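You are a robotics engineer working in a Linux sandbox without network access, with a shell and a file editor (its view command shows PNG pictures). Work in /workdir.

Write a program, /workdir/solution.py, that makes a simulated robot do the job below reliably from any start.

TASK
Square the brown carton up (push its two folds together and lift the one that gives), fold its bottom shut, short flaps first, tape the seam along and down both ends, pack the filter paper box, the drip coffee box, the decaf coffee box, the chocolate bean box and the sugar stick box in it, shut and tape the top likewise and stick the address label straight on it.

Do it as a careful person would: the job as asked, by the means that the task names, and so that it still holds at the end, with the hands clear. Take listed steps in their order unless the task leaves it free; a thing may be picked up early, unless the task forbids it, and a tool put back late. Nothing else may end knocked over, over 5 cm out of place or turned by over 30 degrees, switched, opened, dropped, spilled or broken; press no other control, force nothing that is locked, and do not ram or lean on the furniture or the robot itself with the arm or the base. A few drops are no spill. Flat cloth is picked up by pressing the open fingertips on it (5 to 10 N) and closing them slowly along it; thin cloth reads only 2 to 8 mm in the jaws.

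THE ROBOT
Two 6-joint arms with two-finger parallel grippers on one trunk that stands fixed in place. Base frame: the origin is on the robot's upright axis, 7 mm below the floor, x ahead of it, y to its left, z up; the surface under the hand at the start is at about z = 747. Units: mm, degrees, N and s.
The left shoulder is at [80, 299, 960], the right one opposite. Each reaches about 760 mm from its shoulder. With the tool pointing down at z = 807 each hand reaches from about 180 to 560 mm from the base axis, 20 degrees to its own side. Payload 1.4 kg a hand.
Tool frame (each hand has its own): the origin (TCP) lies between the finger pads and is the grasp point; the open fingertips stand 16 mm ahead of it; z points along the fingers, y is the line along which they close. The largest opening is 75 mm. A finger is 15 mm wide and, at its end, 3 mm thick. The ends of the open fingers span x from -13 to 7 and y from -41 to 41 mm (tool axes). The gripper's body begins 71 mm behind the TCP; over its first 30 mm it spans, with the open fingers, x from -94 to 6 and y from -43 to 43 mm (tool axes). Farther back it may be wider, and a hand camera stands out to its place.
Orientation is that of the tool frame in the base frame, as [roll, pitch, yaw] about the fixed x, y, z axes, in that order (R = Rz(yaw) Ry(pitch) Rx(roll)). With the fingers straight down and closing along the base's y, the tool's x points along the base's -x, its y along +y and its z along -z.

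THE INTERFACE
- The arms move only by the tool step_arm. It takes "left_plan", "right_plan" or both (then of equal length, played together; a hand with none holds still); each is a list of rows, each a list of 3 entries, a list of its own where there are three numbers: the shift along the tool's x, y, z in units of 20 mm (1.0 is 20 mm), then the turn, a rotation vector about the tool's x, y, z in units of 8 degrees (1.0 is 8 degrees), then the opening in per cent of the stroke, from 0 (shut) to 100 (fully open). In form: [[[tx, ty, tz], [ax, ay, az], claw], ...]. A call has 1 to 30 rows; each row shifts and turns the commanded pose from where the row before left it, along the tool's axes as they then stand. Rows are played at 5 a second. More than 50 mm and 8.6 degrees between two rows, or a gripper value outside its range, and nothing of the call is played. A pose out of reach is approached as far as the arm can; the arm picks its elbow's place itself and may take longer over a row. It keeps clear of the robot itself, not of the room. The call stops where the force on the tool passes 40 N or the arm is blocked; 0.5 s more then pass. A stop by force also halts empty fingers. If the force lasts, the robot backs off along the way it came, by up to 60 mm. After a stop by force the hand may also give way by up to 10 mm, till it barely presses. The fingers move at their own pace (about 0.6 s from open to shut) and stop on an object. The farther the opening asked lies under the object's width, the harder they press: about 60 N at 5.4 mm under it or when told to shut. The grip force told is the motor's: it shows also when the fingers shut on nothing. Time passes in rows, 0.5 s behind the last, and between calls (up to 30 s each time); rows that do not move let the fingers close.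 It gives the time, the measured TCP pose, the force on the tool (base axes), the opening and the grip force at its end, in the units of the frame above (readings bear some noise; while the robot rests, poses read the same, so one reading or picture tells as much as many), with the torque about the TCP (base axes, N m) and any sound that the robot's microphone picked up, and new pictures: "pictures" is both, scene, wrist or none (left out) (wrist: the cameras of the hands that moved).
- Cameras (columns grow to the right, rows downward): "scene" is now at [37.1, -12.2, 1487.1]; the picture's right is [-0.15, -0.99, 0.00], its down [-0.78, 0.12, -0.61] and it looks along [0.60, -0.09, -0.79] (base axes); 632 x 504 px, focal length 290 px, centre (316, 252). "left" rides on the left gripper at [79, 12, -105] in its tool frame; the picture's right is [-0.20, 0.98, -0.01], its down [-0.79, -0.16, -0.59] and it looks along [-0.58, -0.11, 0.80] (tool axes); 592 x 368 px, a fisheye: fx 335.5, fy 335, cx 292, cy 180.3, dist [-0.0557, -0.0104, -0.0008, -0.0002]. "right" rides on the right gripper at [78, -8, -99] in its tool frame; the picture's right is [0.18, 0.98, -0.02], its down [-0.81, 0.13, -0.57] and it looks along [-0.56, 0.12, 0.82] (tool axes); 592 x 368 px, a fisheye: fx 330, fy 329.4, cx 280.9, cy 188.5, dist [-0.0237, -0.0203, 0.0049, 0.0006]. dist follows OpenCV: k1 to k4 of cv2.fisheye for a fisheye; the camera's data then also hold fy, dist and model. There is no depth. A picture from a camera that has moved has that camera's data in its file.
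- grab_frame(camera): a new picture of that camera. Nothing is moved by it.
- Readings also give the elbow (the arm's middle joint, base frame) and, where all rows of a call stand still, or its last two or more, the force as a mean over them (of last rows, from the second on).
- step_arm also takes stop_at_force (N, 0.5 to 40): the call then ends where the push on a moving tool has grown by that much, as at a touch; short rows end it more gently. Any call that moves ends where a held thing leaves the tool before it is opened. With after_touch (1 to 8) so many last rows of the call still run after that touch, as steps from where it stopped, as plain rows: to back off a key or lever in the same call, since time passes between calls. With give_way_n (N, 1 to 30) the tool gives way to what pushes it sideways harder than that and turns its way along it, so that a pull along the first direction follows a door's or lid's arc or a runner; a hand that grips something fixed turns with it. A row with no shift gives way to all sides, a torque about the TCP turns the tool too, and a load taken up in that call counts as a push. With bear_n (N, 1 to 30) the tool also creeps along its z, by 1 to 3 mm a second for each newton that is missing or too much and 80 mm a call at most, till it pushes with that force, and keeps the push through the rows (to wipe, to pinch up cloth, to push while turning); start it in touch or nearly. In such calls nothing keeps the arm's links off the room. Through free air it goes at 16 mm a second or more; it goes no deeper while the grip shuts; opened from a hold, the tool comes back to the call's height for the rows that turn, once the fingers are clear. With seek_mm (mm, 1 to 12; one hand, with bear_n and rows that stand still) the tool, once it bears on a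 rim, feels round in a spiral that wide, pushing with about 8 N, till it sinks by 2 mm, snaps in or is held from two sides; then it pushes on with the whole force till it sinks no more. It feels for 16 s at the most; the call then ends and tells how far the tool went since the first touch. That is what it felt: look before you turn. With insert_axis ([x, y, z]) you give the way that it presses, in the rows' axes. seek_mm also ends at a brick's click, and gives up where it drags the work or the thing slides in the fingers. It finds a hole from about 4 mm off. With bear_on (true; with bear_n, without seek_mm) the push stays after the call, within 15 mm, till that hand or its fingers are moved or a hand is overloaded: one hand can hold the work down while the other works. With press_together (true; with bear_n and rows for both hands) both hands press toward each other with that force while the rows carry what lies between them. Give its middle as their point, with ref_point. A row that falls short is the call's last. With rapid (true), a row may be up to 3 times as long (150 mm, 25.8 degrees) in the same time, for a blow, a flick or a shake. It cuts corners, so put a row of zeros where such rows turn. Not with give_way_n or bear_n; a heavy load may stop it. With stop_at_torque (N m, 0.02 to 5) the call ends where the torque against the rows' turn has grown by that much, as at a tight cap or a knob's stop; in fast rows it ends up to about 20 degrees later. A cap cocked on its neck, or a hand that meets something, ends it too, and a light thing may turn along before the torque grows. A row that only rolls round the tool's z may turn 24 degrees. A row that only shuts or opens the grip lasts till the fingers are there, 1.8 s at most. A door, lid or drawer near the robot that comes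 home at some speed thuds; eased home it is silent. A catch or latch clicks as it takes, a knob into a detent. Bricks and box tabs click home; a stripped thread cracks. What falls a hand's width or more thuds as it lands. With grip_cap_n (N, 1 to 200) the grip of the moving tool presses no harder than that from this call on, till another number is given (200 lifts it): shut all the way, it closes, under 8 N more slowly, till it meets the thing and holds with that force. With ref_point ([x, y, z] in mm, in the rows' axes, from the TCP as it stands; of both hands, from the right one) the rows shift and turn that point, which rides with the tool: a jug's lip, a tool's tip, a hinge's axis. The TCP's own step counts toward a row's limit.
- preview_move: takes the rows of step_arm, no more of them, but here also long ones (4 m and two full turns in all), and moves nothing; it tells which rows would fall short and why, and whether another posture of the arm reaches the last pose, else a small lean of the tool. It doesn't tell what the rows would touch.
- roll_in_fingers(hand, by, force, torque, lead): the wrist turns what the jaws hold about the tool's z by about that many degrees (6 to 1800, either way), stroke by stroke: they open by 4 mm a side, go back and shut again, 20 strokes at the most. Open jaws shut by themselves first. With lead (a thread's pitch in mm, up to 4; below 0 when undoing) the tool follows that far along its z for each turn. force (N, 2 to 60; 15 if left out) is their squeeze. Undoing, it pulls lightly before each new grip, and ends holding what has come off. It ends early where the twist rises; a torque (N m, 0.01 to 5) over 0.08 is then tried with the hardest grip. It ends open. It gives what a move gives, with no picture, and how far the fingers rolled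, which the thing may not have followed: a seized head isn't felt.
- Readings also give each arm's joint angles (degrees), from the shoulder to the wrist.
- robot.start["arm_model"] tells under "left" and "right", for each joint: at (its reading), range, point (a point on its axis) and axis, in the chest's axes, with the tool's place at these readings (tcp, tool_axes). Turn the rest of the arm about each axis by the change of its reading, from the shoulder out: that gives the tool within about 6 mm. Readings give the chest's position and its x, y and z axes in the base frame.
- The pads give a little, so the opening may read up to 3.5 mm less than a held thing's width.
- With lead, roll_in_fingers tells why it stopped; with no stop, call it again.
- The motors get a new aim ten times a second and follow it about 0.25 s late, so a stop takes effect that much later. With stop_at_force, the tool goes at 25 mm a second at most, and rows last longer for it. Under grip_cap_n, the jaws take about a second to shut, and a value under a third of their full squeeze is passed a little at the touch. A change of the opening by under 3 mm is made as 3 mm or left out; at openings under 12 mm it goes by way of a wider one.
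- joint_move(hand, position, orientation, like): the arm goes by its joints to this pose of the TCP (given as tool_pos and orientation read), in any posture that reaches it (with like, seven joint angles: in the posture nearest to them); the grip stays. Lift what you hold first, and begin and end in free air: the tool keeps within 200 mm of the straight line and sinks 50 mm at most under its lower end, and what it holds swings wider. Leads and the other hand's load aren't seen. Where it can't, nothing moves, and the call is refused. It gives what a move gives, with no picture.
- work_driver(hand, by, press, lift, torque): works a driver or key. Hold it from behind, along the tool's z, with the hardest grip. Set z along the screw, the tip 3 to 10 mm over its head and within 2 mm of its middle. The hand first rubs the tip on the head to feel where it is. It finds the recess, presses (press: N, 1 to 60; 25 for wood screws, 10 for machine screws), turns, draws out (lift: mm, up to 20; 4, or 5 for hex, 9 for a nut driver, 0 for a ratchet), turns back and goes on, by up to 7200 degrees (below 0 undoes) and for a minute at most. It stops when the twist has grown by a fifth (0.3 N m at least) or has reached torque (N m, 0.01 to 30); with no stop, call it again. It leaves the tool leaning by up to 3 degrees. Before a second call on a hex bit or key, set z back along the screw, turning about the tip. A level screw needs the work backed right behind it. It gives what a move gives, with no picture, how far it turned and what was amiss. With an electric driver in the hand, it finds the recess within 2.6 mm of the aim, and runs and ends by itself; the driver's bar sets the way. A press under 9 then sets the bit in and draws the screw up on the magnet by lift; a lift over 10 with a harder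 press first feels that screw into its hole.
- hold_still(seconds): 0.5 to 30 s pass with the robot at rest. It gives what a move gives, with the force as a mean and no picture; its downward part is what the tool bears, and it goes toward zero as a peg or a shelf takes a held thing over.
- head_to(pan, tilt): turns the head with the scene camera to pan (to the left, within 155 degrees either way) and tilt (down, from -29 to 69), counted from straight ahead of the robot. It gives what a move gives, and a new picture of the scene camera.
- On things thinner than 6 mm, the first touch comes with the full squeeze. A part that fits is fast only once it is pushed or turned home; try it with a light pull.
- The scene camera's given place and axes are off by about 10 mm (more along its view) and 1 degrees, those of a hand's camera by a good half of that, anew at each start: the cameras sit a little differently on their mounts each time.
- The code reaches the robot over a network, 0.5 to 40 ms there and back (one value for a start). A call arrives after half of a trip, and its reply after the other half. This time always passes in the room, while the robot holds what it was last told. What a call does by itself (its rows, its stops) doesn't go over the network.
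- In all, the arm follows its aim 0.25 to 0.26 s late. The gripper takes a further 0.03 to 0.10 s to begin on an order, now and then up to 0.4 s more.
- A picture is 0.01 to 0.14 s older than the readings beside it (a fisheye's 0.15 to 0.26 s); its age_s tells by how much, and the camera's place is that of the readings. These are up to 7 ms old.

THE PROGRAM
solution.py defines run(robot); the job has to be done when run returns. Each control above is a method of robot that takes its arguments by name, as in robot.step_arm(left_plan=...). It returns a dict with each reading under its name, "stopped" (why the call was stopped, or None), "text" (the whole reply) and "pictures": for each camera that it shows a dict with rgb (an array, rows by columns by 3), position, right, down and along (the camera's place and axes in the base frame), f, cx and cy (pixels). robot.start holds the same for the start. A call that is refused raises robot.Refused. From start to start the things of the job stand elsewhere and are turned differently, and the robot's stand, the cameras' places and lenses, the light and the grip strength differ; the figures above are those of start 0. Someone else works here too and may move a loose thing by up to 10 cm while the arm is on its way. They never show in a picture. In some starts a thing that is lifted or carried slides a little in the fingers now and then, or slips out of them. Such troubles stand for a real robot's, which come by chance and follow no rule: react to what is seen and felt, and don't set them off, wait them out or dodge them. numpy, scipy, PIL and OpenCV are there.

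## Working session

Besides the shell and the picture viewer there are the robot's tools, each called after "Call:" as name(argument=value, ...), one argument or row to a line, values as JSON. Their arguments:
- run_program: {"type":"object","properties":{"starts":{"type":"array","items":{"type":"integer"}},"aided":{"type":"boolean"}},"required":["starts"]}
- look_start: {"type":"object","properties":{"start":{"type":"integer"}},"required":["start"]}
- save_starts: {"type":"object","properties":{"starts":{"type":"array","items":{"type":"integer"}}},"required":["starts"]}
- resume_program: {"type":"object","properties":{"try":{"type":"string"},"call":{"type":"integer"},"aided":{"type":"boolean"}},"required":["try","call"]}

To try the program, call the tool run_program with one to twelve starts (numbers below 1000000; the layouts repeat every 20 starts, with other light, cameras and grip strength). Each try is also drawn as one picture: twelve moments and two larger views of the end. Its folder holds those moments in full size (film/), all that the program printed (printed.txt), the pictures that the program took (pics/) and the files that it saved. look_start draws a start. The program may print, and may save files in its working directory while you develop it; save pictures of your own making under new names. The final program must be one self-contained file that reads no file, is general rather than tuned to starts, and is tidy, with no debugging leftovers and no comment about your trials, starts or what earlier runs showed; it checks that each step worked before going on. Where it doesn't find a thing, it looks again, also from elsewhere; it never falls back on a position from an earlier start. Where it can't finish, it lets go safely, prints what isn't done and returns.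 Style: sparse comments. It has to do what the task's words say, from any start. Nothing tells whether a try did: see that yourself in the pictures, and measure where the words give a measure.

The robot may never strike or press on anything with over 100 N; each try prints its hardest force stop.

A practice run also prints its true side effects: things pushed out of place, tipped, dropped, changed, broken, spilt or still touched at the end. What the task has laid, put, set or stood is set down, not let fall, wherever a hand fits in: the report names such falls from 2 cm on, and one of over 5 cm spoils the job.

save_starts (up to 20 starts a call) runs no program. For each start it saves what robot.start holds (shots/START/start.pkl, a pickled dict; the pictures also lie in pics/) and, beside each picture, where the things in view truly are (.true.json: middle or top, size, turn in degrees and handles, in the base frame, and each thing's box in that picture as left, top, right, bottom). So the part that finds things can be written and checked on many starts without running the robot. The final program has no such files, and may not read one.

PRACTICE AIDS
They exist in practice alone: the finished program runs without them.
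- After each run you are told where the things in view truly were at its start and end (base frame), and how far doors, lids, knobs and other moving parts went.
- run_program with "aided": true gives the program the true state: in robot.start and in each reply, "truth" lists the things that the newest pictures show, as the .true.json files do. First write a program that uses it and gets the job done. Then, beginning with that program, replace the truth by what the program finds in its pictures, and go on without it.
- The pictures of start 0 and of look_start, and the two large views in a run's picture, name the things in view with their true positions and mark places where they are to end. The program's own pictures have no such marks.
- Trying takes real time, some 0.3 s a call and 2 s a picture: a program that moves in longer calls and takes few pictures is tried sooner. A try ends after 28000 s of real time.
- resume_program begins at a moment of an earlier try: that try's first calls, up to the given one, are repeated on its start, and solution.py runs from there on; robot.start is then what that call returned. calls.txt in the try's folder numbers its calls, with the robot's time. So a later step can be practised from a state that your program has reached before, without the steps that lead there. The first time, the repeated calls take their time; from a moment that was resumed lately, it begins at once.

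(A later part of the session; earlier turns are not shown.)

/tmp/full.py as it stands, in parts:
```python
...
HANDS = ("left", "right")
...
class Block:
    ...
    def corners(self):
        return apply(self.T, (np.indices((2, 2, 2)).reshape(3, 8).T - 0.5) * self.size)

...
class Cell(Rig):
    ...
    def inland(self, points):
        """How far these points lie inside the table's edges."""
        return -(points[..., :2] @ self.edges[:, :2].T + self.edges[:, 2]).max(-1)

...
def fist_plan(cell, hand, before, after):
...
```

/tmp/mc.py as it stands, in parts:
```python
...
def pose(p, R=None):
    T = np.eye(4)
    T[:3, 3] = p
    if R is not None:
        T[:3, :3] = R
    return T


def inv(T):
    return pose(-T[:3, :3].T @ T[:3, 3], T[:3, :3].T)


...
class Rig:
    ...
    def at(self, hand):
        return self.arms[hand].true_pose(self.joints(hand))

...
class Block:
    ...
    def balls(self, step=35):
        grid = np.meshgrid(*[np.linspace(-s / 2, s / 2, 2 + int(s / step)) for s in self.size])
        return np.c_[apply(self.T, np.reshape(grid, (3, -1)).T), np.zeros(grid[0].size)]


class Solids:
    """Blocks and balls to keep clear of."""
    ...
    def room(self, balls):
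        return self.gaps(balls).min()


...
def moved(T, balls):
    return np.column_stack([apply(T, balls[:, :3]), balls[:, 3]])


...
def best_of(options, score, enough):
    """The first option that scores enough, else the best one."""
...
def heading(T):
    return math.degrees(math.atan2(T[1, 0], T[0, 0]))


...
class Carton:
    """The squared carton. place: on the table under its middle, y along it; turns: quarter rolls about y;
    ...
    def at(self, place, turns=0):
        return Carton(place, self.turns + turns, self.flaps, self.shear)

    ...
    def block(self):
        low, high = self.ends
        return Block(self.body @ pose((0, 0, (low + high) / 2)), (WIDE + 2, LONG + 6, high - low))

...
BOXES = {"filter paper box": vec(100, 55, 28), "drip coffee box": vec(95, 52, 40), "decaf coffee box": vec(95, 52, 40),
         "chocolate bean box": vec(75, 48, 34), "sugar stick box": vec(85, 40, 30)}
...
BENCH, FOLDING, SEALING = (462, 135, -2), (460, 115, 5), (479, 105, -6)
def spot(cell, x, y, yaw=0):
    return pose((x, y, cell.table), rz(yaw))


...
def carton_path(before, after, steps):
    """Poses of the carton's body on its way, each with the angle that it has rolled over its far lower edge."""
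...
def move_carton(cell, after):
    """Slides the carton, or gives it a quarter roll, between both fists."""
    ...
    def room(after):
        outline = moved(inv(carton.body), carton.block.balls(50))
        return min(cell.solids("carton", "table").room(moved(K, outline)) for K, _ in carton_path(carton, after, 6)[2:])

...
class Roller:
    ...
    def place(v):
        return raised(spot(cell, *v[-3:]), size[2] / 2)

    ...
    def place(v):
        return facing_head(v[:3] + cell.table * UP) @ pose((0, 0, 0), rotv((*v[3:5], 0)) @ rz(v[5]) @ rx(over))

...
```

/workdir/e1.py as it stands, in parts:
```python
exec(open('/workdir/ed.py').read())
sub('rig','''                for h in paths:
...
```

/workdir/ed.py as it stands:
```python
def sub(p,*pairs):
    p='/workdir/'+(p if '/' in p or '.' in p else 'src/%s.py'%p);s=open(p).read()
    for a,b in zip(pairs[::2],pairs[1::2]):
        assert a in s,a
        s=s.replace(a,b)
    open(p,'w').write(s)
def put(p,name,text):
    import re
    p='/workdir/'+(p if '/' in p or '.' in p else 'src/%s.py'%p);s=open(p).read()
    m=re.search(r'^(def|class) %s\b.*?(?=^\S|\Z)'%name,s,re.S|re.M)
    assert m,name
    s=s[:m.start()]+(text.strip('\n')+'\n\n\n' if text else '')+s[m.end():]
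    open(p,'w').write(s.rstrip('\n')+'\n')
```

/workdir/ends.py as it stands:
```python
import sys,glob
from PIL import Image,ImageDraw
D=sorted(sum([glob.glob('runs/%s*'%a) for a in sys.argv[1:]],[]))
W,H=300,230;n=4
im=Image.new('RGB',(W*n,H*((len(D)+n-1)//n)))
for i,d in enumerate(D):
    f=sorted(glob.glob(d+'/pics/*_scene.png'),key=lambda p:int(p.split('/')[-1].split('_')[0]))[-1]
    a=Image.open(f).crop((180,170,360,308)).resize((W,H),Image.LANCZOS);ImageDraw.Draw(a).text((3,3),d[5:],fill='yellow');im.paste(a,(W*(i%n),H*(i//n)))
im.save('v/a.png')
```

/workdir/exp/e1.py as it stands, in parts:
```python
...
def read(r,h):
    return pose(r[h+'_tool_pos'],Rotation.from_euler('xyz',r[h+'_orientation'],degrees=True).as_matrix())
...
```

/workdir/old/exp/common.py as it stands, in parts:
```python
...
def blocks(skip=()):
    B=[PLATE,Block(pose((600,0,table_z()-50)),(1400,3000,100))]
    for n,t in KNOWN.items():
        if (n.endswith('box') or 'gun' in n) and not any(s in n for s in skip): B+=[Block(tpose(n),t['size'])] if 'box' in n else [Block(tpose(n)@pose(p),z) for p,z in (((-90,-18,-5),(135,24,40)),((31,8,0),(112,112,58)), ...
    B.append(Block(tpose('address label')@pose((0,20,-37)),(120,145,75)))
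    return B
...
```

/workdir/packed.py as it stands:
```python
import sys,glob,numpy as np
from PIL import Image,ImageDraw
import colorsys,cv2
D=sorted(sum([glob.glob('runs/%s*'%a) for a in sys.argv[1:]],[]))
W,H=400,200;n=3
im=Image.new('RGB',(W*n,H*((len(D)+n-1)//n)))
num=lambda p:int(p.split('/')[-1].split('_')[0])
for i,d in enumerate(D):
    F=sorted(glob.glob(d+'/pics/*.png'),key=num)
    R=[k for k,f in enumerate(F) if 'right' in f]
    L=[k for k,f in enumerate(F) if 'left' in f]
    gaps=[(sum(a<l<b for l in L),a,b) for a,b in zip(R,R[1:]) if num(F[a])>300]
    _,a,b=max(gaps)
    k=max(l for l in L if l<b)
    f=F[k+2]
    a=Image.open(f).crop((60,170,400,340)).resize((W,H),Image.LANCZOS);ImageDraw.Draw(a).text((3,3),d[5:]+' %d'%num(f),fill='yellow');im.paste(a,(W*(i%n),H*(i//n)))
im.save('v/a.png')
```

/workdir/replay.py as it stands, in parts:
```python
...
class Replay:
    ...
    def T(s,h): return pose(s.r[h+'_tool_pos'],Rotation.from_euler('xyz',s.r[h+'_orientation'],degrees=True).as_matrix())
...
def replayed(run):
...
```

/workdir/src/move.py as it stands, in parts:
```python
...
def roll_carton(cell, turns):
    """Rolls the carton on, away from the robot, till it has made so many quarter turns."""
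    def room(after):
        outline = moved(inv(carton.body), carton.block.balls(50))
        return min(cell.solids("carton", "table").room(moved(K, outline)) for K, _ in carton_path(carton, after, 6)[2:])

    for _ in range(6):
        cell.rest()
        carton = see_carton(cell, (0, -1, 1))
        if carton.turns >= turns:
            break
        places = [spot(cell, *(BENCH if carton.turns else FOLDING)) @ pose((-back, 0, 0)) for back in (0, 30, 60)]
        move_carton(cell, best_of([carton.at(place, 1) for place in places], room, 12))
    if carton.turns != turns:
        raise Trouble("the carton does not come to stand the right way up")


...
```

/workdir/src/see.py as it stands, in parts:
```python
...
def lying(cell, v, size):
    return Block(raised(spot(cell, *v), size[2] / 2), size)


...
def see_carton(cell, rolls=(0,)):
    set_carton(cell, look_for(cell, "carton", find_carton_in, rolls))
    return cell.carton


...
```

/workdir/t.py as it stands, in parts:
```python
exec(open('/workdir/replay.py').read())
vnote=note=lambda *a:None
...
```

View /workdir/v/a.png

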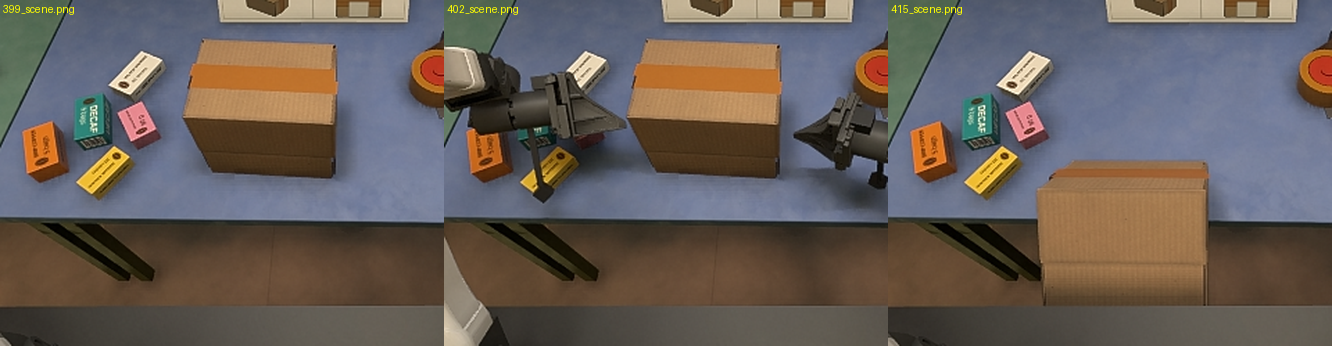

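View /workdir/v/b.png

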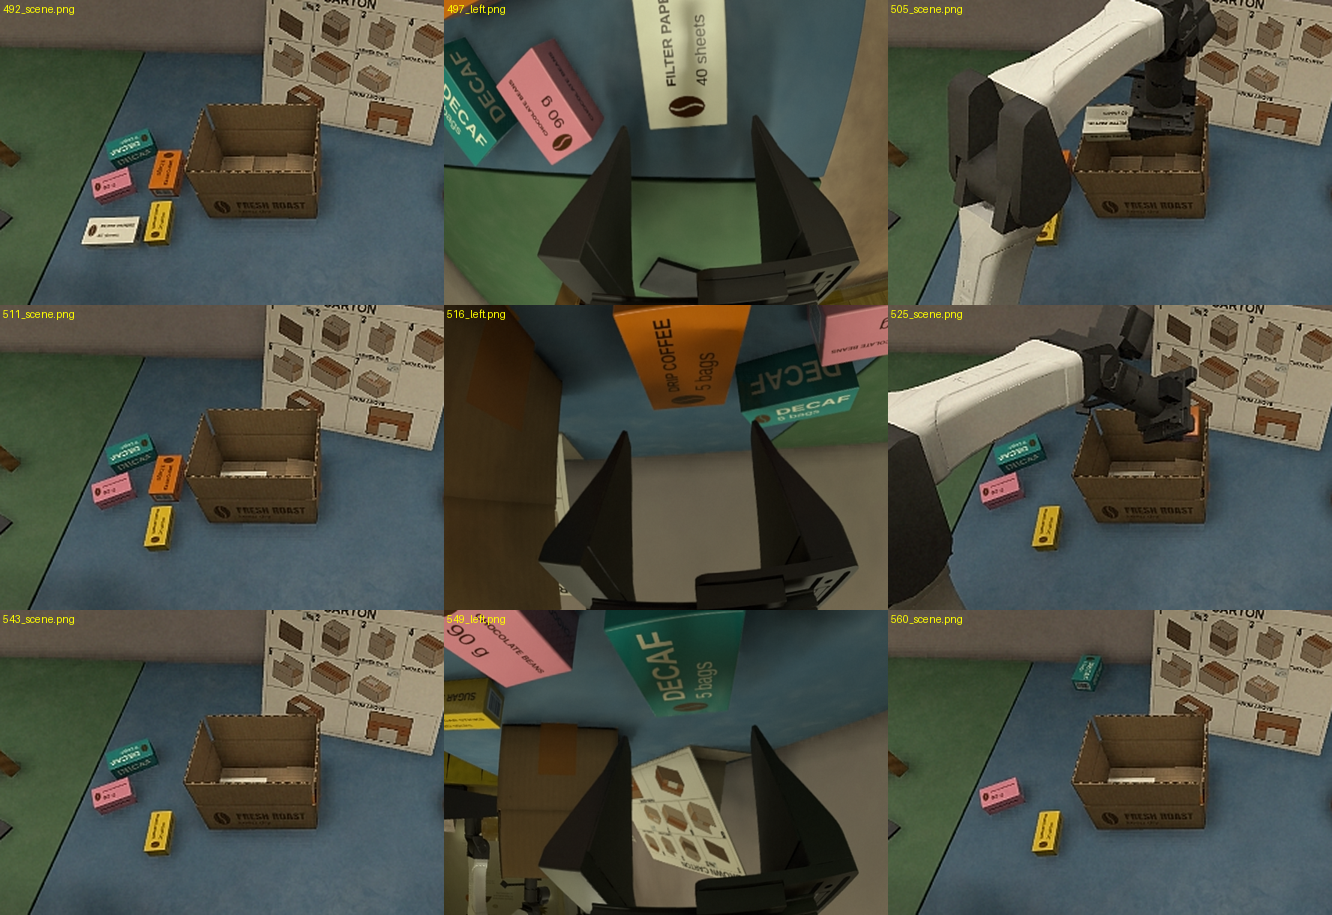

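```bash
cd /workdir && cat src/things.py src/plan.py; cat replay.py
```

```text
LONG, WIDE, HIGH, FLAP, BOARD = 227.0, 157.0, 101.0, 76.0, 3.5


class Carton:
    """The squared carton. place: on the table under its middle, y along it; turns: quarter rolls about y;
    flaps: how far the short and long ones are folded, at the bottom and at the top."""

    def __init__(self, place, turns=0, flaps=None, shear=0.0):
        self.place, self.turns, self.shear = place, turns, shear
        self.flaps = np.array([[90 * (turns > 1)] * 2, [0, 0]] if flaps is None else flaps, float)

    def at(self, place, turns=0):
        return Carton(place, self.turns + turns, self.flaps, self.shear)

    @property
    def ends(self):
        """How far it reaches along its own axis, at the bottom and at the top."""
        return vec(-1, 1) * (HIGH / 2 + np.maximum(FLAP * np.cos(np.radians(self.flaps.min(1))), BOARD))

    @property
    def height(self):
        return (WIDE / 2, HIGH / 2 + FLAP, WIDE / 2, HIGH / 2 + 2)[self.turns]

    @property
    def body(self):
        return self.place @ pose((0, 0, self.height), ry(90 * self.turns + 90))

    @property
    def rim(self):
        return pose(self.body[:3, 3] + (0, 0, HIGH / 2 + 1), self.place[:3, :3])

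    @property
    def block(self):
        low, high = self.ends
        return Block(self.body @ pose((0, 0, (low + high) / 2)), (WIDE + 2, LONG + 6, high - low))

    def hinge(self, bearing):
        """The frame of the flap's hinge that lies this way from the middle: x outward, z up."""
        reach, drop = ((WIDE - BOARD) / 2, 0) if bearing % 180 == 0 else ((LONG - BOARD) / 2, 4)
        return self.rim @ pose(rz(bearing) @ vec(reach, 0, -drop), rz(bearing))

    def shaft(self):
        """All that lies outside the open carton's walls and upright flaps."""
        return [Block(self.hinge(a) @ pose((150 - BOARD / 2, 0, FLAP - 100)), (300, 800, 200)) for a in (0, 90, 180, 270)]

    def parts(self):
        corners = Block(np.eye(4), (WIDE, LONG, HIGH)).corners()
        parts = [corners]
        for end, angles in zip((-1, 1), np.radians(self.flaps)):
            for axis, angle in zip((1, 0), angles):
                for s in (-1, 1):
                    edge = corners[(corners[:, 2] * end > 0) & (corners[:, axis] * s > 0)]
                    parts.append(np.vstack([edge, edge + FLAP * (end * math.cos(angle) * UP - s * math.sin(angle) * np.eye(3)[axis])]))
        skewed = self.body.copy()
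        skewed[:3, 0] = skewed[:3, :3] @ rz(self.shear)[:, 0]
        return [apply(skewed, p) for p in parts]

    def lid(self):
        """The faces that look upward."""
        parts, end = self.parts(), self.turns // 2
        if self.turns % 2:
            return parts[3 + 4 * end:5 + 4 * end] * int(self.flaps[end, 1] > 40)
        corners = np.vstack(parts)
        return [corners[corners[:, 2] > corners[:, 2].max() - 5]]


ROLLER, ROLLER_RADIUS = vec(140, -47, 0), 12.0
GUN_WEIGHT, GUN_MIDDLE = 4.6, vec(18, -3, -5)
GUN_BALLS = np.array([[x, -18, 0, 18] for x in range(-140, -20, 25)]
                     + [[31 + 35 * math.cos(a), 12 + 35 * math.sin(a), 0, 32] for a in np.arange(0, 6.28, 0.8)]
                     + [[110, -30, 0, 28], [140, -47, 15, 14], [140, -47, -15, 14]], float)
GUN_PLATE = np.array([[x, y, -28] for x, y in ((-42, 23), (70, 23), (146, -50), (138, -56), (-41, -34))], float)
# How it can lie on the table: hub up, plate up, and three ways on edge.
GUN_RESTS = [pose((0, 0, z), ry(pitch) @ rx(roll))
             for z, pitch, roll in ((29, 0, 0), (29, 0, 180), (86, 48, -90), (52, -23, -90), (41, -5, 90))]


def gun_blocks(G):
    parts = ((-90, -18, -5), (135, 24, 40)), ((31, 8, 0), (112, 112, 58)), ((115, -35, 0), (80, 50, 58))
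    return [Block(G @ pose(middle), size) for middle, size in parts]


BOXES = {"filter paper box": vec(100, 55, 28), "drip coffee box": vec(95, 52, 40), "decaf coffee box": vec(95, 52, 40),
         "chocolate bean box": vec(75, 48, 34), "sugar stick box": vec(85, 40, 30)}
WAYS_UP = np.array([(0, 1, 2), (0, 2, 1), (1, 2, 0)])
LABEL, FEEDER = vec(100, 76, 0), vec(118, 120, 75)
RING = np.array([[math.cos(a), math.sin(a), 0] for a in np.linspace(0, 2 * math.pi, 24, endpoint=False)])


def gun_parts(G, view):
    """The red handle, the red face of the hub that shows in this view, and the roll."""
    face = math.copysign(27, apply(inv(G), view.T[:3, 3])[2])
    roll = np.vstack([55 * RING + (32, 11, z) for z in (-25, 25)])
    return [Block(G @ pose((-88, -18, 0)), (129, 18.5, 27)).corners(), apply(G, 35.5 * RING + (32, 11, face)), apply(G, roll)]


def gun_screen(G, view):
    rim = np.vstack(np.linspace(GUN_PLATE, np.roll(GUN_PLATE, 1, 0), 6))
    return [apply(G, rim)] * int(apply(inv(G), view.T[:3, 3])[2] < -30)


def flat_block(flat):
    return Block(flat @ pose((0, -75, 5)), (253, 372, 10))


def sheet_block(foot):
    return Block(foot @ pose((0, 0, 0), ry(28)) @ pose((2, 0, 148)), (4, 420, 297))


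def feeder_blocks(label):
    return [Block(label @ pose((33, 0, -FEEDER[2] / 2)), FEEDER), Block(label, LABEL + (0, 0, 4))]


NOTHING = np.zeros((0, 4))


class Block:
    def __init__(self, T, size):
        self.T, self.size = T, np.asarray(size, float)

    def corners(self):
        return apply(self.T, (np.indices((2, 2, 2)).reshape(3, 8).T - 0.5) * self.size)

    def balls(self, step=35):
        grid = np.meshgrid(*[np.linspace(-s / 2, s / 2, 2 + int(s / step)) for s in self.size])
        return np.c_[apply(self.T, np.reshape(grid, (3, -1)).T), np.zeros(grid[0].size)]


class Solids:
    """Blocks and balls to keep clear of."""

    def __init__(self, blocks, balls=NOTHING):
        self.blocks, self.balls = list(blocks), balls
        self.axes = np.hstack([np.zeros((3, 0))] + [b.T[:3, :3] for b in blocks])
        self.middle = np.ravel([b.T[:3, 3] @ b.T[:3, :3] for b in blocks])
        self.half = np.ravel([b.size / 2 for b in blocks])

    def gaps(self, balls):
        near = np.full(len(balls), 1e3)
        if self.blocks:
            d = (np.abs(balls[:, :3] @ self.axes - self.middle) - self.half).reshape(len(balls), -1, 3)
            near = (np.sqrt((np.maximum(d, 0) ** 2).sum(2)) + np.minimum(d.max(2), 0)).min(1)
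        if len(self.balls):
            near = np.minimum(near, (cdist(balls[:, :3], self.balls[:, :3]) - self.balls[:, 3]).min(1))
        return near - balls[:, 3]

    def room(self, balls):
        return self.gaps(balls).min()


FINGER = np.array([[5, -14, 2], [-2, -14, 2], [5, -5, 2.5], [-9, -5, 2.5], [4, 5, 3], [-19, 5, 3], [3, 20, 4],
                   [-14, 20, 4], [-32, 20, 4], [0, 38, 7], [-25, 38, 7], [-50, 40, 7], [-6, 58, 13], [-30, 58, 13],
                   [-58, 58, 13], [-85, 61, 12]], float)
PALM = np.array([[x, y, -79, 11] for x in (-4, -44, -84) for y in (-33, 0, 33)]
                + [[-44, 0, -z, 31] for z in (105, 135, 166)]
                + [[-83, 0, -100, 14], [15, 0, -122, 9], [50, 0, -122, 9], [87, 0, -114, 24]], float)
EYE, PLATE = vec(40, 0, 1485), Block(pose((-60, 0, 880)), (420, 820, 24))
TRUNK = [Block(PLATE.T, PLATE.size + (38, 28, 36)), Block(pose((-20, 0, 1200)), (80, 80, 700)), Block(pose((-60, 0, 700)), (446, 820, 360))]


def moved(T, balls):
    return np.column_stack([apply(T, balls[:, :3]), balls[:, 3]])


def hand_balls(width):
    """Balls that fill a hand, from the fingertips back."""
    x, h, r = np.repeat(FINGER, 2, axis=0).T
    return np.vstack([np.c_[x, np.resize([1, -1], len(x)) * (width / 2 + r), -h, r], PALM])


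def arm_balls(hand, q, tool_balls, whole=False):
    shoulder, elbow, wrist, knuckle, T = chain(hand, q)
    plane = rz(-side(hand) * q[0])
    motor = knuckle + 0.15 * (wrist - knuckle) - np.outer((52, 76), plane @ ry(q[1] + q[2] + q[3])[:, 0])
    fore = wrist + np.outer((0, 0.2, 0.4, 0.6, 0.8), elbow - 60 * plane @ ry(q[1] + q[2])[:, 0] - wrist)
    upper = elbow + np.outer((0, 0.25, 0.5, 0.72, 0.94, 1.15), shoulder - elbow)
    links = np.column_stack([np.vstack([motor, fore, upper]), (34, 34, 38, 35, 35, 44, 48, 50, 44, 44, 46, 46, 46)])
    return np.vstack([moved(T, tool_balls), links if whole else links[:-3]])


def ease(hand, T, tool_balls, solids):
    """How far (mm) a pose is from the joints' limits, from the solids and from the arm's own root."""
    q, margin = solve_arm(hand, T)
    if margin < 0:
        return margin - 100
    balls = arm_balls(hand, q, tool_balls, whole=True)
    return min(3 * margin, solids.room(balls[:-3]), Solids([], balls[-6:]).room(balls[:len(tool_balls)]))


def search(score, low, high, enough=np.inf, samples=300, seeds=()):
    """The best score within the bounds, and where: random samples, then hill climbing from the best."""
    dice = np.random.default_rng(0)
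    low, high = np.array(low, float), np.array(high, float)
    starts = [np.array(s, float) for s in seeds] + list(dice.uniform(low, high, (samples, len(low))))
    found = []
    for best, v in sorted(((score(v), v) for v in starts), key=lambda o: -o[0])[:4]:
        for step in 0.15 * np.geomspace(1, 0.05, 40 * len(low)):
            if best >= enough:
                return best, v
            u = np.clip(v + dice.normal(0, step * (high - low)) * (dice.random(len(low)) < 0.6), low, high)
            value = score(u)
            if value > best:
                best, v = value, u
        found.append((best, v))
    return max(found, key=lambda o: o[0])


def best_of(options, score, enough):
    """The first option that scores enough, else the best one."""
    tried = []
    for option in options:
        tried.append((score(option), option))
        if tried[-1][0] >= enough:
            break
    return max(tried, key=lambda o: o[0])[1]


def within_reach(hand, poses):
    """The first pose, moved toward the second as far as the arm needs."""
    return best_of([blend(*poses, s) for s in np.linspace(0, 1, 5)], lambda T: solve_arm(hand, T)[1], -1)


def route(hand, a, b, tool_balls, solids, margin=25):
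    """Joint-space way from a to b that keeps clear; near its ends it may be as tight as they are."""
    ends = [(chain(hand, q)[-1], solids.room(arm_balls(hand, q, tool_balls)) - 2) for q in (a, b)]
    weights = vec(1.3, 1.3, 1, 0.8, 0.7, 0.6)

    def free(p, q):
        n = 2 + int(np.abs((q - p) * weights).max() / 2.5)
        for s in sorted(np.linspace(0, 1, n), key=lambda s: abs(s - 0.5)):
            T = chain(hand, p + s * (q - p))[-1]
            need = min([margin] + [c + 0.15 * np.dot(gap(T, E), (1, 2)) for E, c in ends])
            balls = arm_balls(hand, p + s * (q - p), tool_balls, whole=True)
            if solids.room(balls[:-3]) < need or Solids([], balls[-6:]).room(balls[:len(tool_balls)]) < 0:
                return False
        return True

    if free(a, b):
        return [b]
    for lift, share in itertools.product((5, 30, 60, 100), (0.5, 0.3, 0.7, 0.1, 0.9)):
        T, places = chain(hand, a + share * (b - a))[-1], np.array([E[:3, 3] for E, _ in ends])
        q, slack = solve_arm(hand, pose((*(1 - share, share) @ places[:, :2], places[:, 2].max() + lift), T[:3, :3]))
        if slack > 3 and free(a, q) and free(q, b):
            return [q, b]
    dice = np.random.default_rng(0)
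    low, high = np.maximum(LIMITS[:, 0], (-70, -45, 30, -80, 0, -118)) + 4, LIMITS[:, 1] - 4
    trees = [[[a]], [[b]]]
    for attempt in range(900):
        near, far = trees[attempt % 2], trees[1 - attempt % 2]
        stem = near[dice.integers(len(near)) if attempt > 20 else 0]
        q = stem[-1] + dice.choice((0.3, 1, 1)) * (dice.uniform(0, 0.5) * (far[0][0] - stem[-1])
                                                   + dice.normal((0, -6, -4, 0, 0, 0), 12))
        if dice.random() < 0.35:
            q = solve_arm(hand, raised(chain(hand, stem[-1])[-1] @ nudge(dice.normal(0, 6, 6)), dice.uniform(10, 150)))[0]
        q = np.clip(q, low, high)
        if not free(stem[-1], q):
            continue
        near.append(stem + [q])
        for twig in sorted(far, key=lambda t: np.linalg.norm((t[-1] - q) * weights))[:2]:
            if free(q, twig[-1]):
                way = (near[-1] + twig[::-1])[::-1 if attempt % 2 else 1]
                short, i = [], 0
                while i < len(way) - 1:
                    i = next(j for j in range(len(way) - 1, i, -1) if j == i + 1 or free(way[i], way[j]))
                    short.append(way[i])
                return short
    return route(hand, a, b, tool_balls, solids, margin / 2.3) if margin > 5 else []


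def tip(p, R):
    """The tool pose that has the fingertips at p."""
    return pose(p, R) @ pose((0, 0, -16))


def raised(T, z):
    return pose((0, 0, z)) @ T


def slant(bearing, tilt, spin):
    """Tool axes: fingers down, the camera turned by spin from the robot's side, then tipped toward a bearing."""
    return rz(bearing) @ ry(-tilt) @ rz(spin - bearing) @ DOWN


def heading(T):
    return math.degrees(math.atan2(T[1, 0], T[0, 0]))


class Cell(Rig):
    """The robot among the things that it knows of."""

    def __init__(self, robot):
        super().__init__(robot)
        self.table, self.edges = None, None
        self.blocks = {"trunk": TRUNK}
        self.held = {h: NOTHING for h in HANDS}
        self.holding, self.span = {h: None for h in HANDS}, {}
        self.flat = self.carton = self.card_light = self.gun_home = self.label = None
        self.gun_grip = self.label_grip = self.taken_at = self.doubted = self.lost_over_carton = None
        self.packed, self.creased, self.taped = [], [False, False], [False, False]
        self.retrying = self.crowded = self.loosened = self.label_laid = self.gun_out = False

    def solids(self, *skip, beside=None):
        blocks = [b for name, group in self.blocks.items() if name not in skip for b in group]
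        if beside is None:
            return Solids(blocks)
        h = other(beside)
        balls = arm_balls(h, solve_arm(h, self.at(h))[0], self.tool_balls(h), whole=True)
        told = moved(FOOTING[beside], self.told_balls(h, Goal(self.aim(h), push=self.arms[h].push[:3])))
        return Solids(blocks, np.vstack([balls + (0, 0, 0, 8), told + (0, 0, 0, 15)]))

    def told_balls(self, hand, goal):
        """Where the robot's own guard against collisions takes the arm to be."""
        return moved(inv(FOOTING[hand]), arm_balls(hand, self.arms[hand].strained(goal), PALM, whole=True))

    def apart(self, stage, balls=PALM):
        """The room between the two arms at these goals."""
        left, right = (arm_balls(h, solve_arm(h, stage[h].T)[0], balls, whole=True) for h in HANDS)
        told = [self.told_balls(h, stage[h]) for h in HANDS]
        return min(1.5 * Solids([], left).room(right), Solids([], told[0]).room(told[1]) - 25)

    def inland(self, points):
        """How far these points lie inside the table's edges."""
        return -(points[..., :2] @ self.edges[:, :2].T + self.edges[:, 2]).max(-1)

    def tool_balls(self, hand, width=0):
        return np.vstack([hand_balls(max(self.opening(hand), width)), self.held[hand]])

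    def hold(self, hand, name=None, balls=NOTHING, weight=0.0, middle=(0, 0, 0)):
        self.holding[hand], self.held[hand], self.arms[hand].load = name, balls, (weight, np.array(middle, float))
        self.span[hand] = self.opening(hand)

    def way(self, hand, T, width=0):
        self.arms[hand].motor_angles(T)
        return route(hand, solve_arm(hand, self.aim(hand))[0], solve_arm(hand, T)[0], self.tool_balls(hand, width),
                     self.solids(beside=hand))

    def travel(self, hand, T, width=None, speed=200, **kw):
        way = self.way(hand, T, width or 0)
        if not way:
            raise Trouble("the %s arm finds no free way" % hand)
        return self.move({hand: [Goal(chain(hand, q)[-1], width) for q in way]}, joints=True, speed=speed, **kw)

    def back_off(self, hand):
        self.go(hand, within_reach(hand, [self.aim(hand) @ pose((0, 0, -60)), self.aim(hand)]), speed=60)

    def rest(self, *hands):
        """Parks the empty hands; one that is hemmed in lets the other go first."""
        homes = [(h, chain(h, vec(*PARK))[-1]) for h in hands or HANDS if not self.holding[h]]
        homes = [(h, T) for h, T in homes if gap(T, self.aim(h))[0] > 15]
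        if len(homes) == 2 and not self.way(*homes[0]):
            homes.reverse()
        for h, T in homes:
            try:
                self.travel(h, T)
            except Trouble:
                self.back_off(h)
                raise
            self.resync(h)
# offline replay of a run's pictures through the perception: c=replayed('110_start885'); c.robot.queue=[204,206]
exec(open('/workdir/dev.py').read())
def bnote(c,n,b): print('   ',n[:5],b and (b.size,b.T[:2,3].round(),round(heading(b.T))))
def bstate(*a): pass
def show(*a): pass
class Replay:
    class Refused(Exception): pass
    def __init__(s,run):
        s.d='/workdir/runs/'+run;s.start=pickle.load(open('/workdir/shots/%s/start.pkl'%run.split('start')[1],'rb'));s.start['stopped']=None
        s.r=dict(s.start,text='');s.queue=sorted(int(os.path.basename(f).split('_')[0]) for f in glob.glob(s.d+'/pics/*.png'))[3:]
        s.mount={h:inv(s.T(h))@View(s.start['pictures'][h]).T for h in HANDS}
    def T(s,h): return pose(s.r[h+'_tool_pos'],Rotation.from_euler('xyz',s.r[h+'_orientation'],degrees=True).as_matrix())
    def put(s,h,T): s.r[h+'_tool_pos']=T[:3,3];s.r[h+'_orientation']=Rotation.from_matrix(T[:3,:3]).as_euler('xyz',degrees=True)
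    def step_arm(s,**kw):
        for h in HANDS:
            if h+'_plan' in kw:
                T=s.T(h)
                for t,a,w in kw[h+'_plan']: T=T@pose(np.array(t)*20,rotv(np.array(a)*8))
                s.put(h,T);s.r[h+'_opening']=w*.75
        return dict(s.r)
    def head_to(s,**kw):
        if s.auto: s.queue.pop(0)
        return dict(s.r)
    def grab_frame(s,camera):
        f='%s/pics/%03d_%s'%(s.d,s.queue.pop(0),camera);d=json.load(open(f+'.json'));d['rgb']=np.array(Image.open(f+'.png').convert('RGB'))
        if camera in HANDS: s.put(camera,View(d).T@inv(s.mount[camera]))
        return dict(s.r,pictures={camera:d})
    def joint_move(s,**kw): return dict(s.r)
def replayed(run):
    r=Replay(run);r.auto=True;f='/tmp/rp_%s.pkl'%run
    if os.path.exists(f):
        c,Z,F=pickle.load(open(f,'rb'));ZERO.update(Z);FOOTING.update(F)
    else:
        c=Cell(r);get_ready(c);find_things(c);c.robot=None;pickle.dump((c,ZERO,FOOTING),open(f,'wb'))
    r.r=dict(c.last);r.auto=False;c.robot=r
    return c
```

Call:
save_starts(
  starts=[892,894],
)

```text
shots/892: start.pkl, pics/000_scene.true.json, pics/000_right.true.json, pics/000_left.true.json
shots/894: start.pkl, pics/000_scene.true.json, pics/000_right.true.json, pics/000_left.true.json
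```

```bash
cd /workdir && cat > /tmp/r894.py <<'E'
exec(open('/workdir/replay.py').read())
c=replayed('114_start894')
print(c.table,c.edges.round(2))
for k,g in c.blocks.items(): print(k,[(b.T[:3,3].round(),b.size) for b in g][:2])
c.carton=Carton(spot(c,*SEALING),1,[[90,90],[0,0]]);c.taped=[True,False]
c.robot.queue=[399]
k=see_carton(c,(0,-1,1));print(k.place[:3,3],heading(k.place),k.turns,k.flaps,k.shear)
for n,p in zip(BOXES,((623,397,-27),(446,521,25),(510,453,-164),(503,365,33),(405,401,147))): c.blocks[n]=[lying(c,p,BOXES[n])]
for back in (0,30,60):
    after=k.at(spot(c,*BENCH)@pose((-back,0,0)),1)
    outline=moved(inv(k.body),k.block.balls(50))
    print(back,{n:round(min(Solids(g).room(moved(K,outline)) for K,_ in carton_path(k,after,6)[2:])) for n,g in c.blocks.items() if n not in('carton',)})
E
python3 /tmp/r894.py 2>&1 | tail -30; grep -n "^def \|^class " src/see.py
```

```text
 [    0.05    -1.    -582.39]
 [   -1.       0.02   317.01]
 [   -1.       0.02   316.97]
 [   -1.       0.02   317.13]
 [   -1.       0.02   317.09]
 [   -0.96    -0.29   147.38]
 [   -0.81    -0.59   -58.09]
 [   -0.02    -1.    -521.87]
 [   -0.02    -1.    -522.67]
 [   -0.01    -1.    -528.21]
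 [   -0.02    -1.    -524.03]]
trunk [(array([-60.,   0., 880.]), array([458., 848.,  60.])), (array([ -20.,    0., 1200.]), array([ 80.,  80., 700.]))]
table [(array([600.,   0., 684.]), array([1400., 3000.,  100.]))]
sheet [(array([867.,  42., 863.]), array([  4., 420., 297.]))]
gun [(array([ 470., -254.,  758.]), array([135.,  24.,  40.])), (array([ 586., -210.,  763.]), array([112., 112.,  58.]))]
feeder [(array([ 512., -365.,  771.]), array([118., 120.,  75.])), (array([ 479., -364.,  809.]), array([100.,  76.,   4.]))]
carton [(array([523.,  44., 739.]), array([253., 372.,  10.]))]
sugar stick box [(array([405., 401., 749.]), array([85., 40., 30.]))]
chocolate bean box [(array([700., 188., 751.]), array([75., 48., 34.]))]
decaf coffee box [(array([512., 453., 754.]), array([95., 52., 40.]))]
drip coffee box [(array([528., 298., 754.]), array([95., 52., 40.]))]
filter paper box [(array([625., 398., 748.]), array([100.,  55.,  28.]))]
  fit 1 [482. 106.  -3.  -0.  90.  90.   4.] 0.98 0.0 0.96
  fit 0 [456. 110.  -3.   0.  90.  90.   3.] 0.97 0.0 0.92
  fit 2 [529. 106.  -3.  -0.  -0.  -0.   3.] 0.97 0.0 0.9
[481.99 106.48 733.64] -3.2050744364180295 1 [[90. 90.]
 [ 0.  0.]] -0.0005111812756385573
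0 {'trunk': 84, 'table': -1, 'sheet': 279, 'gun': 159, 'feeder': 300, 'sugar stick box': 108, 'chocolate bean box': 74, 'decaf coffee box': 164, 'drip coffee box': 224, 'filter paper box': 151}
30 {'trunk': 54, 'table': -1, 'sheet': 292, 'gun': 160, 'feeder': 300, 'sugar stick box': 109, 'chocolate bean box': 74, 'decaf coffee box': 165, 'drip coffee box': 224, 'filter paper box': 163}
60 {'trunk': 24, 'table': -1, 'sheet': 299, 'gun': 162, 'feeder': 300, 'sugar stick box': 109, 'chocolate bean box': 77, 'decaf coffee box': 164, 'drip coffee box': 224, 'filter paper box': 178}
12:def chroma(view):
18:def middling(tints):
22:def white_balance(views):
37:def coloured(view, name):
49:def bare(view):
53:def grown(mask, by):
57:def blobs(mask, least):
63:def filled(view, outlines):
67:def ahead(view, block):
71:def hidden(cell, view, point=None, skip=()):
88:def match(layers, start, span, samples=60):
124:def weighed(mask, covered):
128:def on_table(cell, view, outline, height=0.0):
132:def footprint(points):
138:def patches(cell, view, mask, height, sizes, beyond=60):
147:def find_table(cell, view, points):
160:def find_sheet(cell, view):
177:def find_flat_in(cell, view):
191:def ground(cell, view):
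196:def carton_weights(cell, view, middle):
206:def find_gun_in(cell, view, expected=None):
222:def gun_layers(view, against, posed):
230:def find_fallen_gun_in(cell, view):
263:def find_handle_in(cell, view, G):
275:def find_label_in(cell, view):
288:def find_box_in(cell, view, name):
321:def lying(cell, v, size):
325:def fit_carton(cell, view, guess, reach):
350:def find_carton_in(cell, view, rolls=(0,)):
363:def glances(cell):
380:def look_for(cell, name, finder, *args):
388:def alike(expected, found, within=12):
392:def confirm(cell, name, place, seen_there):
399:def set_carton(cell, carton):
403:def see_carton(cell, rolls=(0,)):
408:def confirm_carton(cell):
415:def box_weights(cell, view, name, box, margin):
427:def close_look(cell, name, point):
449:def find_box_closely(cell, far, name, guess):
460:def confirm_box(cell, hand, name):
474:def see_flat(cell):
480:def see_gun(cell):
486:def see_held_gun(cell, hand):
503:def see_label(cell):
509:def see_boxes(cell):
531:def get_ready(cell):
540:def find_things(cell):
```

```bash
cd /workdir && cat > /tmp/r894b.py <<'E'
exec(open('/workdir/replay.py').read())
c=replayed('114_start894')
k=Carton(spot(c,482,106,-3),1,[[90,90],[0,0]])
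for n,p in zip(BOXES,((623,397,-27),(446,521,25),(510,453,-164),(503,365,33),(405,401,147))): c.blocks[n]=[lying(c,p,BOXES[n])]
for ahead in (0,20,35,50,65):
    after=k.at(spot(c,*BENCH)@pose((ahead,0,0)),1)
    print('ahead',ahead,'inland',round(c.inland(after.block.corners()).min()))
    for h in HANDS:
        try: fist_plan(c,h,k,after)
        except Trouble as t: print(t)
    for h in HANDS:
        try: fist_plan(c,h,after,after.at(spot(c,*BENCH),1))
        except Trouble as t: print(t)
E
python3 /tmp/r894b.py 2>&1 | tail -30; grep -n -B1 -A1 "joint_move" runs/114_start894/calls.txt | awk '{print $1,$2,$4}' | python3 -c "
import sys
L=[l.split() for l in open('/workdir/runs/114_start894/calls.txt')]
print([(a[0],a[1]) for a,b in zip(L,L[1:]) if a[-1]==b[-1]=='joint_move'])"; sed -n 1,40p src/fold.py; cat exp/full.py exp/xend.py
```

```text
ahead 0 inland 14
  fist left 18 [ 20.   9. 109.]
  fist right 18 [  19.    7. -180.]
  fist left 18 [ 20.  10. 123.]
  fist right 17 [  17.    8. -120.]
ahead 20 inland 34
  fist left 18 [ 20.   9. 103.]
  fist right 18 [  19.    7. -180.]
  fist left 17 [ 22.   9. 123.]
  fist right 17 [  17.    8. -120.]
ahead 35 inland 49
  fist left 18 [ 20.   9. 124.]
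  fist right 18 [  19.    7. -180.]
  fist left 16 [ 21.  13. 119.]
  fist right 17 [  17.    8. -120.]
ahead 50 inland 64
  fist left 18 [ 20.   9. 104.]
  fist right 18 [  19.    7. -180.]
  fist left 15 [ 24.  13. 119.]
  fist right 18 [  20.    9. -122.]
ahead 65 inland 79
  fist left 18 [ 20.   9. 152.]
  fist right 18 [  19.    7. -180.]
  fist left 15 [ 26.  13. 118.]
  fist right 18 [  20.    9. -122.]
[('84', '136.8')]


SQUARED_AT = (410, 90, 8)
CREASE = (10, 20, 26, 30, 34, 38, 44, 52, 62, 75)


def squaring_stage(flat, v, angle, force=0, off=0, dip=None):
    """Fingertips at the two folds when the carton has opened by angle; the right fold is the one that rises."""
    shift = v[0] * np.interp(angle, (30, 90), (0, 1))
    left = vec(v[1], LONG / 2 - 1.5 + shift + off, np.interp(angle, (20, 45, 75), (0, 4, 10)))
    right = vec(v[1], shift - LONG / 2 - off, 1) + rx(-angle) @ vec(0, -150, 0)
    push = force * flat[:3, :3] @ (unit(left - right) if dip is None else rx(-dip)[:, 1])
    leans = (rx(-35) @ ry(-v[2]) @ rz(v[3]),
             rx(np.interp(angle, (20, 90), (-18, v[4]))) @ ry(-np.interp(angle, (30, 135), v[5:7])) @ rz(v[7]))
    return {h: Goal(flat @ tip(p, R @ DOWN), 0, f) for h, p, R, f in zip(HANDS, (left, right), leans, (-push * (1, 1, 0), push))}


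def squaring_plan(cell, flat):
    solids, fist, others = cell.solids("carton", "table"), hand_balls(0), cell.solids("carton", "table", "trunk")
    usual = vec(np.clip(SQUARED_AT[1] - flat[1, 3], -130, 0), 0, 10, 0, -35, 15, 25, 0)

    def score(v):
        stages = [squaring_stage(flat, v, 0, off=13)] + [squaring_stage(flat, v, a) for a in (45, 90, 136)]
        poses = [(h, s[h].T) for s in stages[:3] for h in HANDS] + [("right", stages[3]["right"].T)]
        poses += [(h, raised(stages[0][h].T, 50)) for h in HANDS]
        value = min([15, cell.apart(stages[2])] + [ease(h, T, fist, solids) for h, T in poses])
        value = min(value, others.room(Carton(flat @ pose((0, v[0], 0))).block.balls(60)) - 20)
        return value - np.dot(np.abs(v - usual), (0.01, 0.08, 0.04, 0.02, 0.06, 0.04, 0.04, 0.04))

    return search(score, (-200, -25, -5, -30, -35, -5, 5, -30), (40, 25, 35, 30, -15, 35, 50, 30), 14.9, 40, [usual])


def squaring_spot(cell):
    """A place for the flat carton with room for a hand between it and the tape gun, turned to suit the right arm."""
    places = (spot(cell, *SQUARED_AT) @ pose((0, y, 0), rz((y - 20) / 12)) for y in range(20, 200, 10))
    return best_of(places, lambda flat: Solids(cell.blocks["gun"]).room(flat_block(flat).balls(20)), 55)


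def dragging_touch(cell, hand, places):
    balls, solids = hand_balls(40)[8:], cell.solids("carton")
def run(robot):
    R=Cell(robot);truth(robot.start)
    try: run_steps(R)
    except Exception: note('CRASH',traceback.format_exc()[-900:])
    away(robot)
def stand_on_end(R):
    F='filter paper box';see_boxes(R);size=BOXES[F];B=R.blocks[F][0].T
    measure,solids,balls=grasp_ease(R,'left',F),R.solids(F),hand_balls(73)
    def goal(v): return raised(spot(R,372,352,v[3]),50.5)@pose((0,0,0),ry(90))@box_grip(size,v[0],v[1])
    def score(v): return min(measure(B,*v[:3]),*(ease('left',raised(goal(v),z),balls,solids) for z in (0,50)))
    value,v=search(score,(-20,-25,-1,-180),(0,48,1,180),12,300);note('on end',value,v.round())
    take_box(R,'left',F,*v[:3]);R.travel('left',raised(goal(v),50),speed=100);R.go('left',goal(v),speed=25,dwell=1)
    let_go(R,'left',73);R.blocks[F]=[lying(R,(372,352,v[3]+90),size[[1,2,0]])];bstate(R,F,R.blocks[F][0].T)
def run(robot):
    R=Cell(robot);truth(robot.start)
    STEPS[2:2]=[('on end',stand_on_end),STEPS[1]]
    try: run_steps(R,0,4)
    except Exception: note('CRASH',traceback.format_exc()[-900:])
    away(robot)
```

```bash
cd /workdir && python3 - <<'E'
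exec(open('/workdir/ed.py').read())
sub('move','''        places = [spot(cell, *(BENCH if carton.turns else FOLDING)) @ pose((-back, 0, 0)) for back in (0, 30, 60)]
        move_carton(cell, best_of([carton.at(place, 1) for place in places], room, 12))
''','''        usual = carton.at(spot(cell, *(BENCH if carton.turns else FOLDING)), 1)
        inward = np.clip(60 - cell.inland(usual.block.corners()).min(), 0, 50)
        move_carton(cell, best_of([usual.at(usual.place @ pose((inward - back, 0, 0))) for back in (0, 30, 60)], room, 12))
''')
E
python3 packed.py 114 && cp v/a.png v/b.png; python3 ends.py 114
```

```text
(no output)
```

View /workdir/v/a.png

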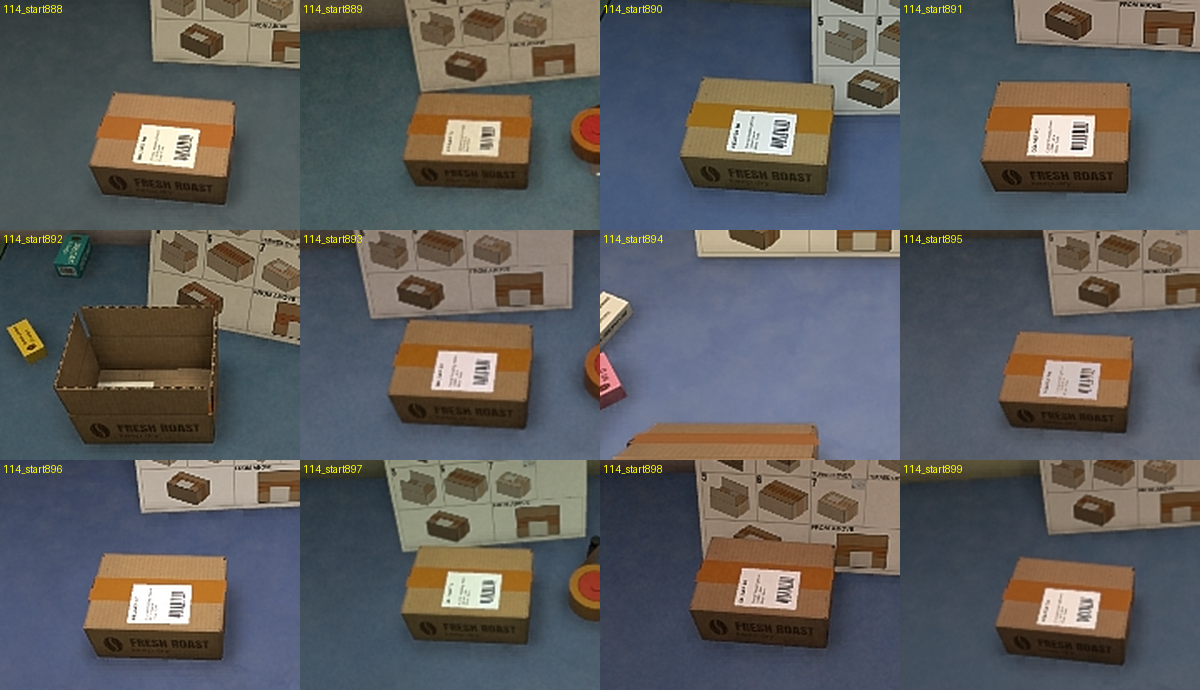

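View /workdir/v/b.png

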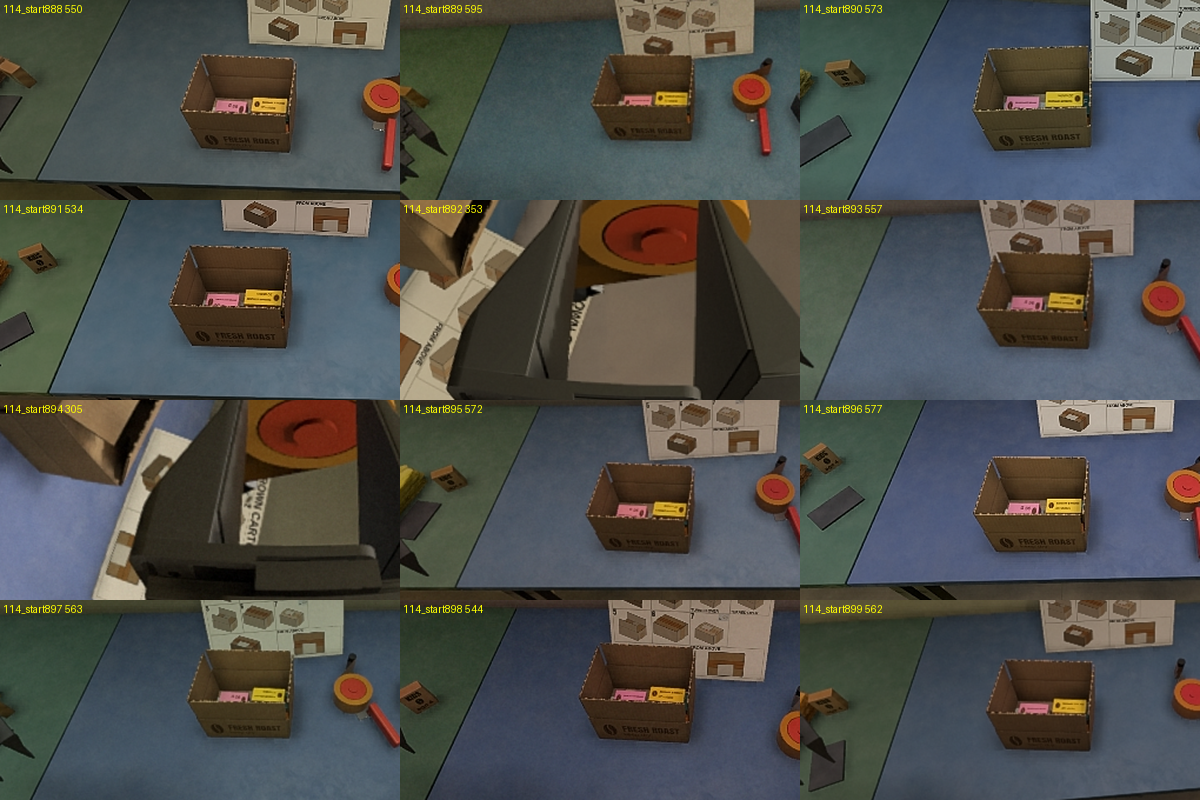

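```bash
cd /workdir && cat mk.sh lay.sh; (time ./mk.sh full 894) 2>&1 | tail -15
```

```text
#!/bin/bash
cd /workdir; cat $(for f in $(cat src/ORDER); do echo src/$f.py; done) exp/common.py exp/$1.py > solution.py; python3 lint.py solution.py; python3 dry.py $2 | tail -3; date +%H:%M
#!/bin/bash
cd /workdir; cat $(for f in $(cat src/ORDER); do echo src/$f.py; done) exp/common.py exp/lay.py > /tmp/lay.py
echo $@ | tr ' ' '\n' | OMP_NUM_THREADS=1 OPENBLAS_NUM_THREADS=1 SOL=/tmp/lay.py xargs -P2 -I{} sh -c 'python3 dry.py {} > /tmp/dryout{}.txt 2>&1'
STEP 11 END call 483
STEP 11 END call 483
dry ok
07:32

real	1m29.621s
user	1m29.648s
sys	0m0.090s
```

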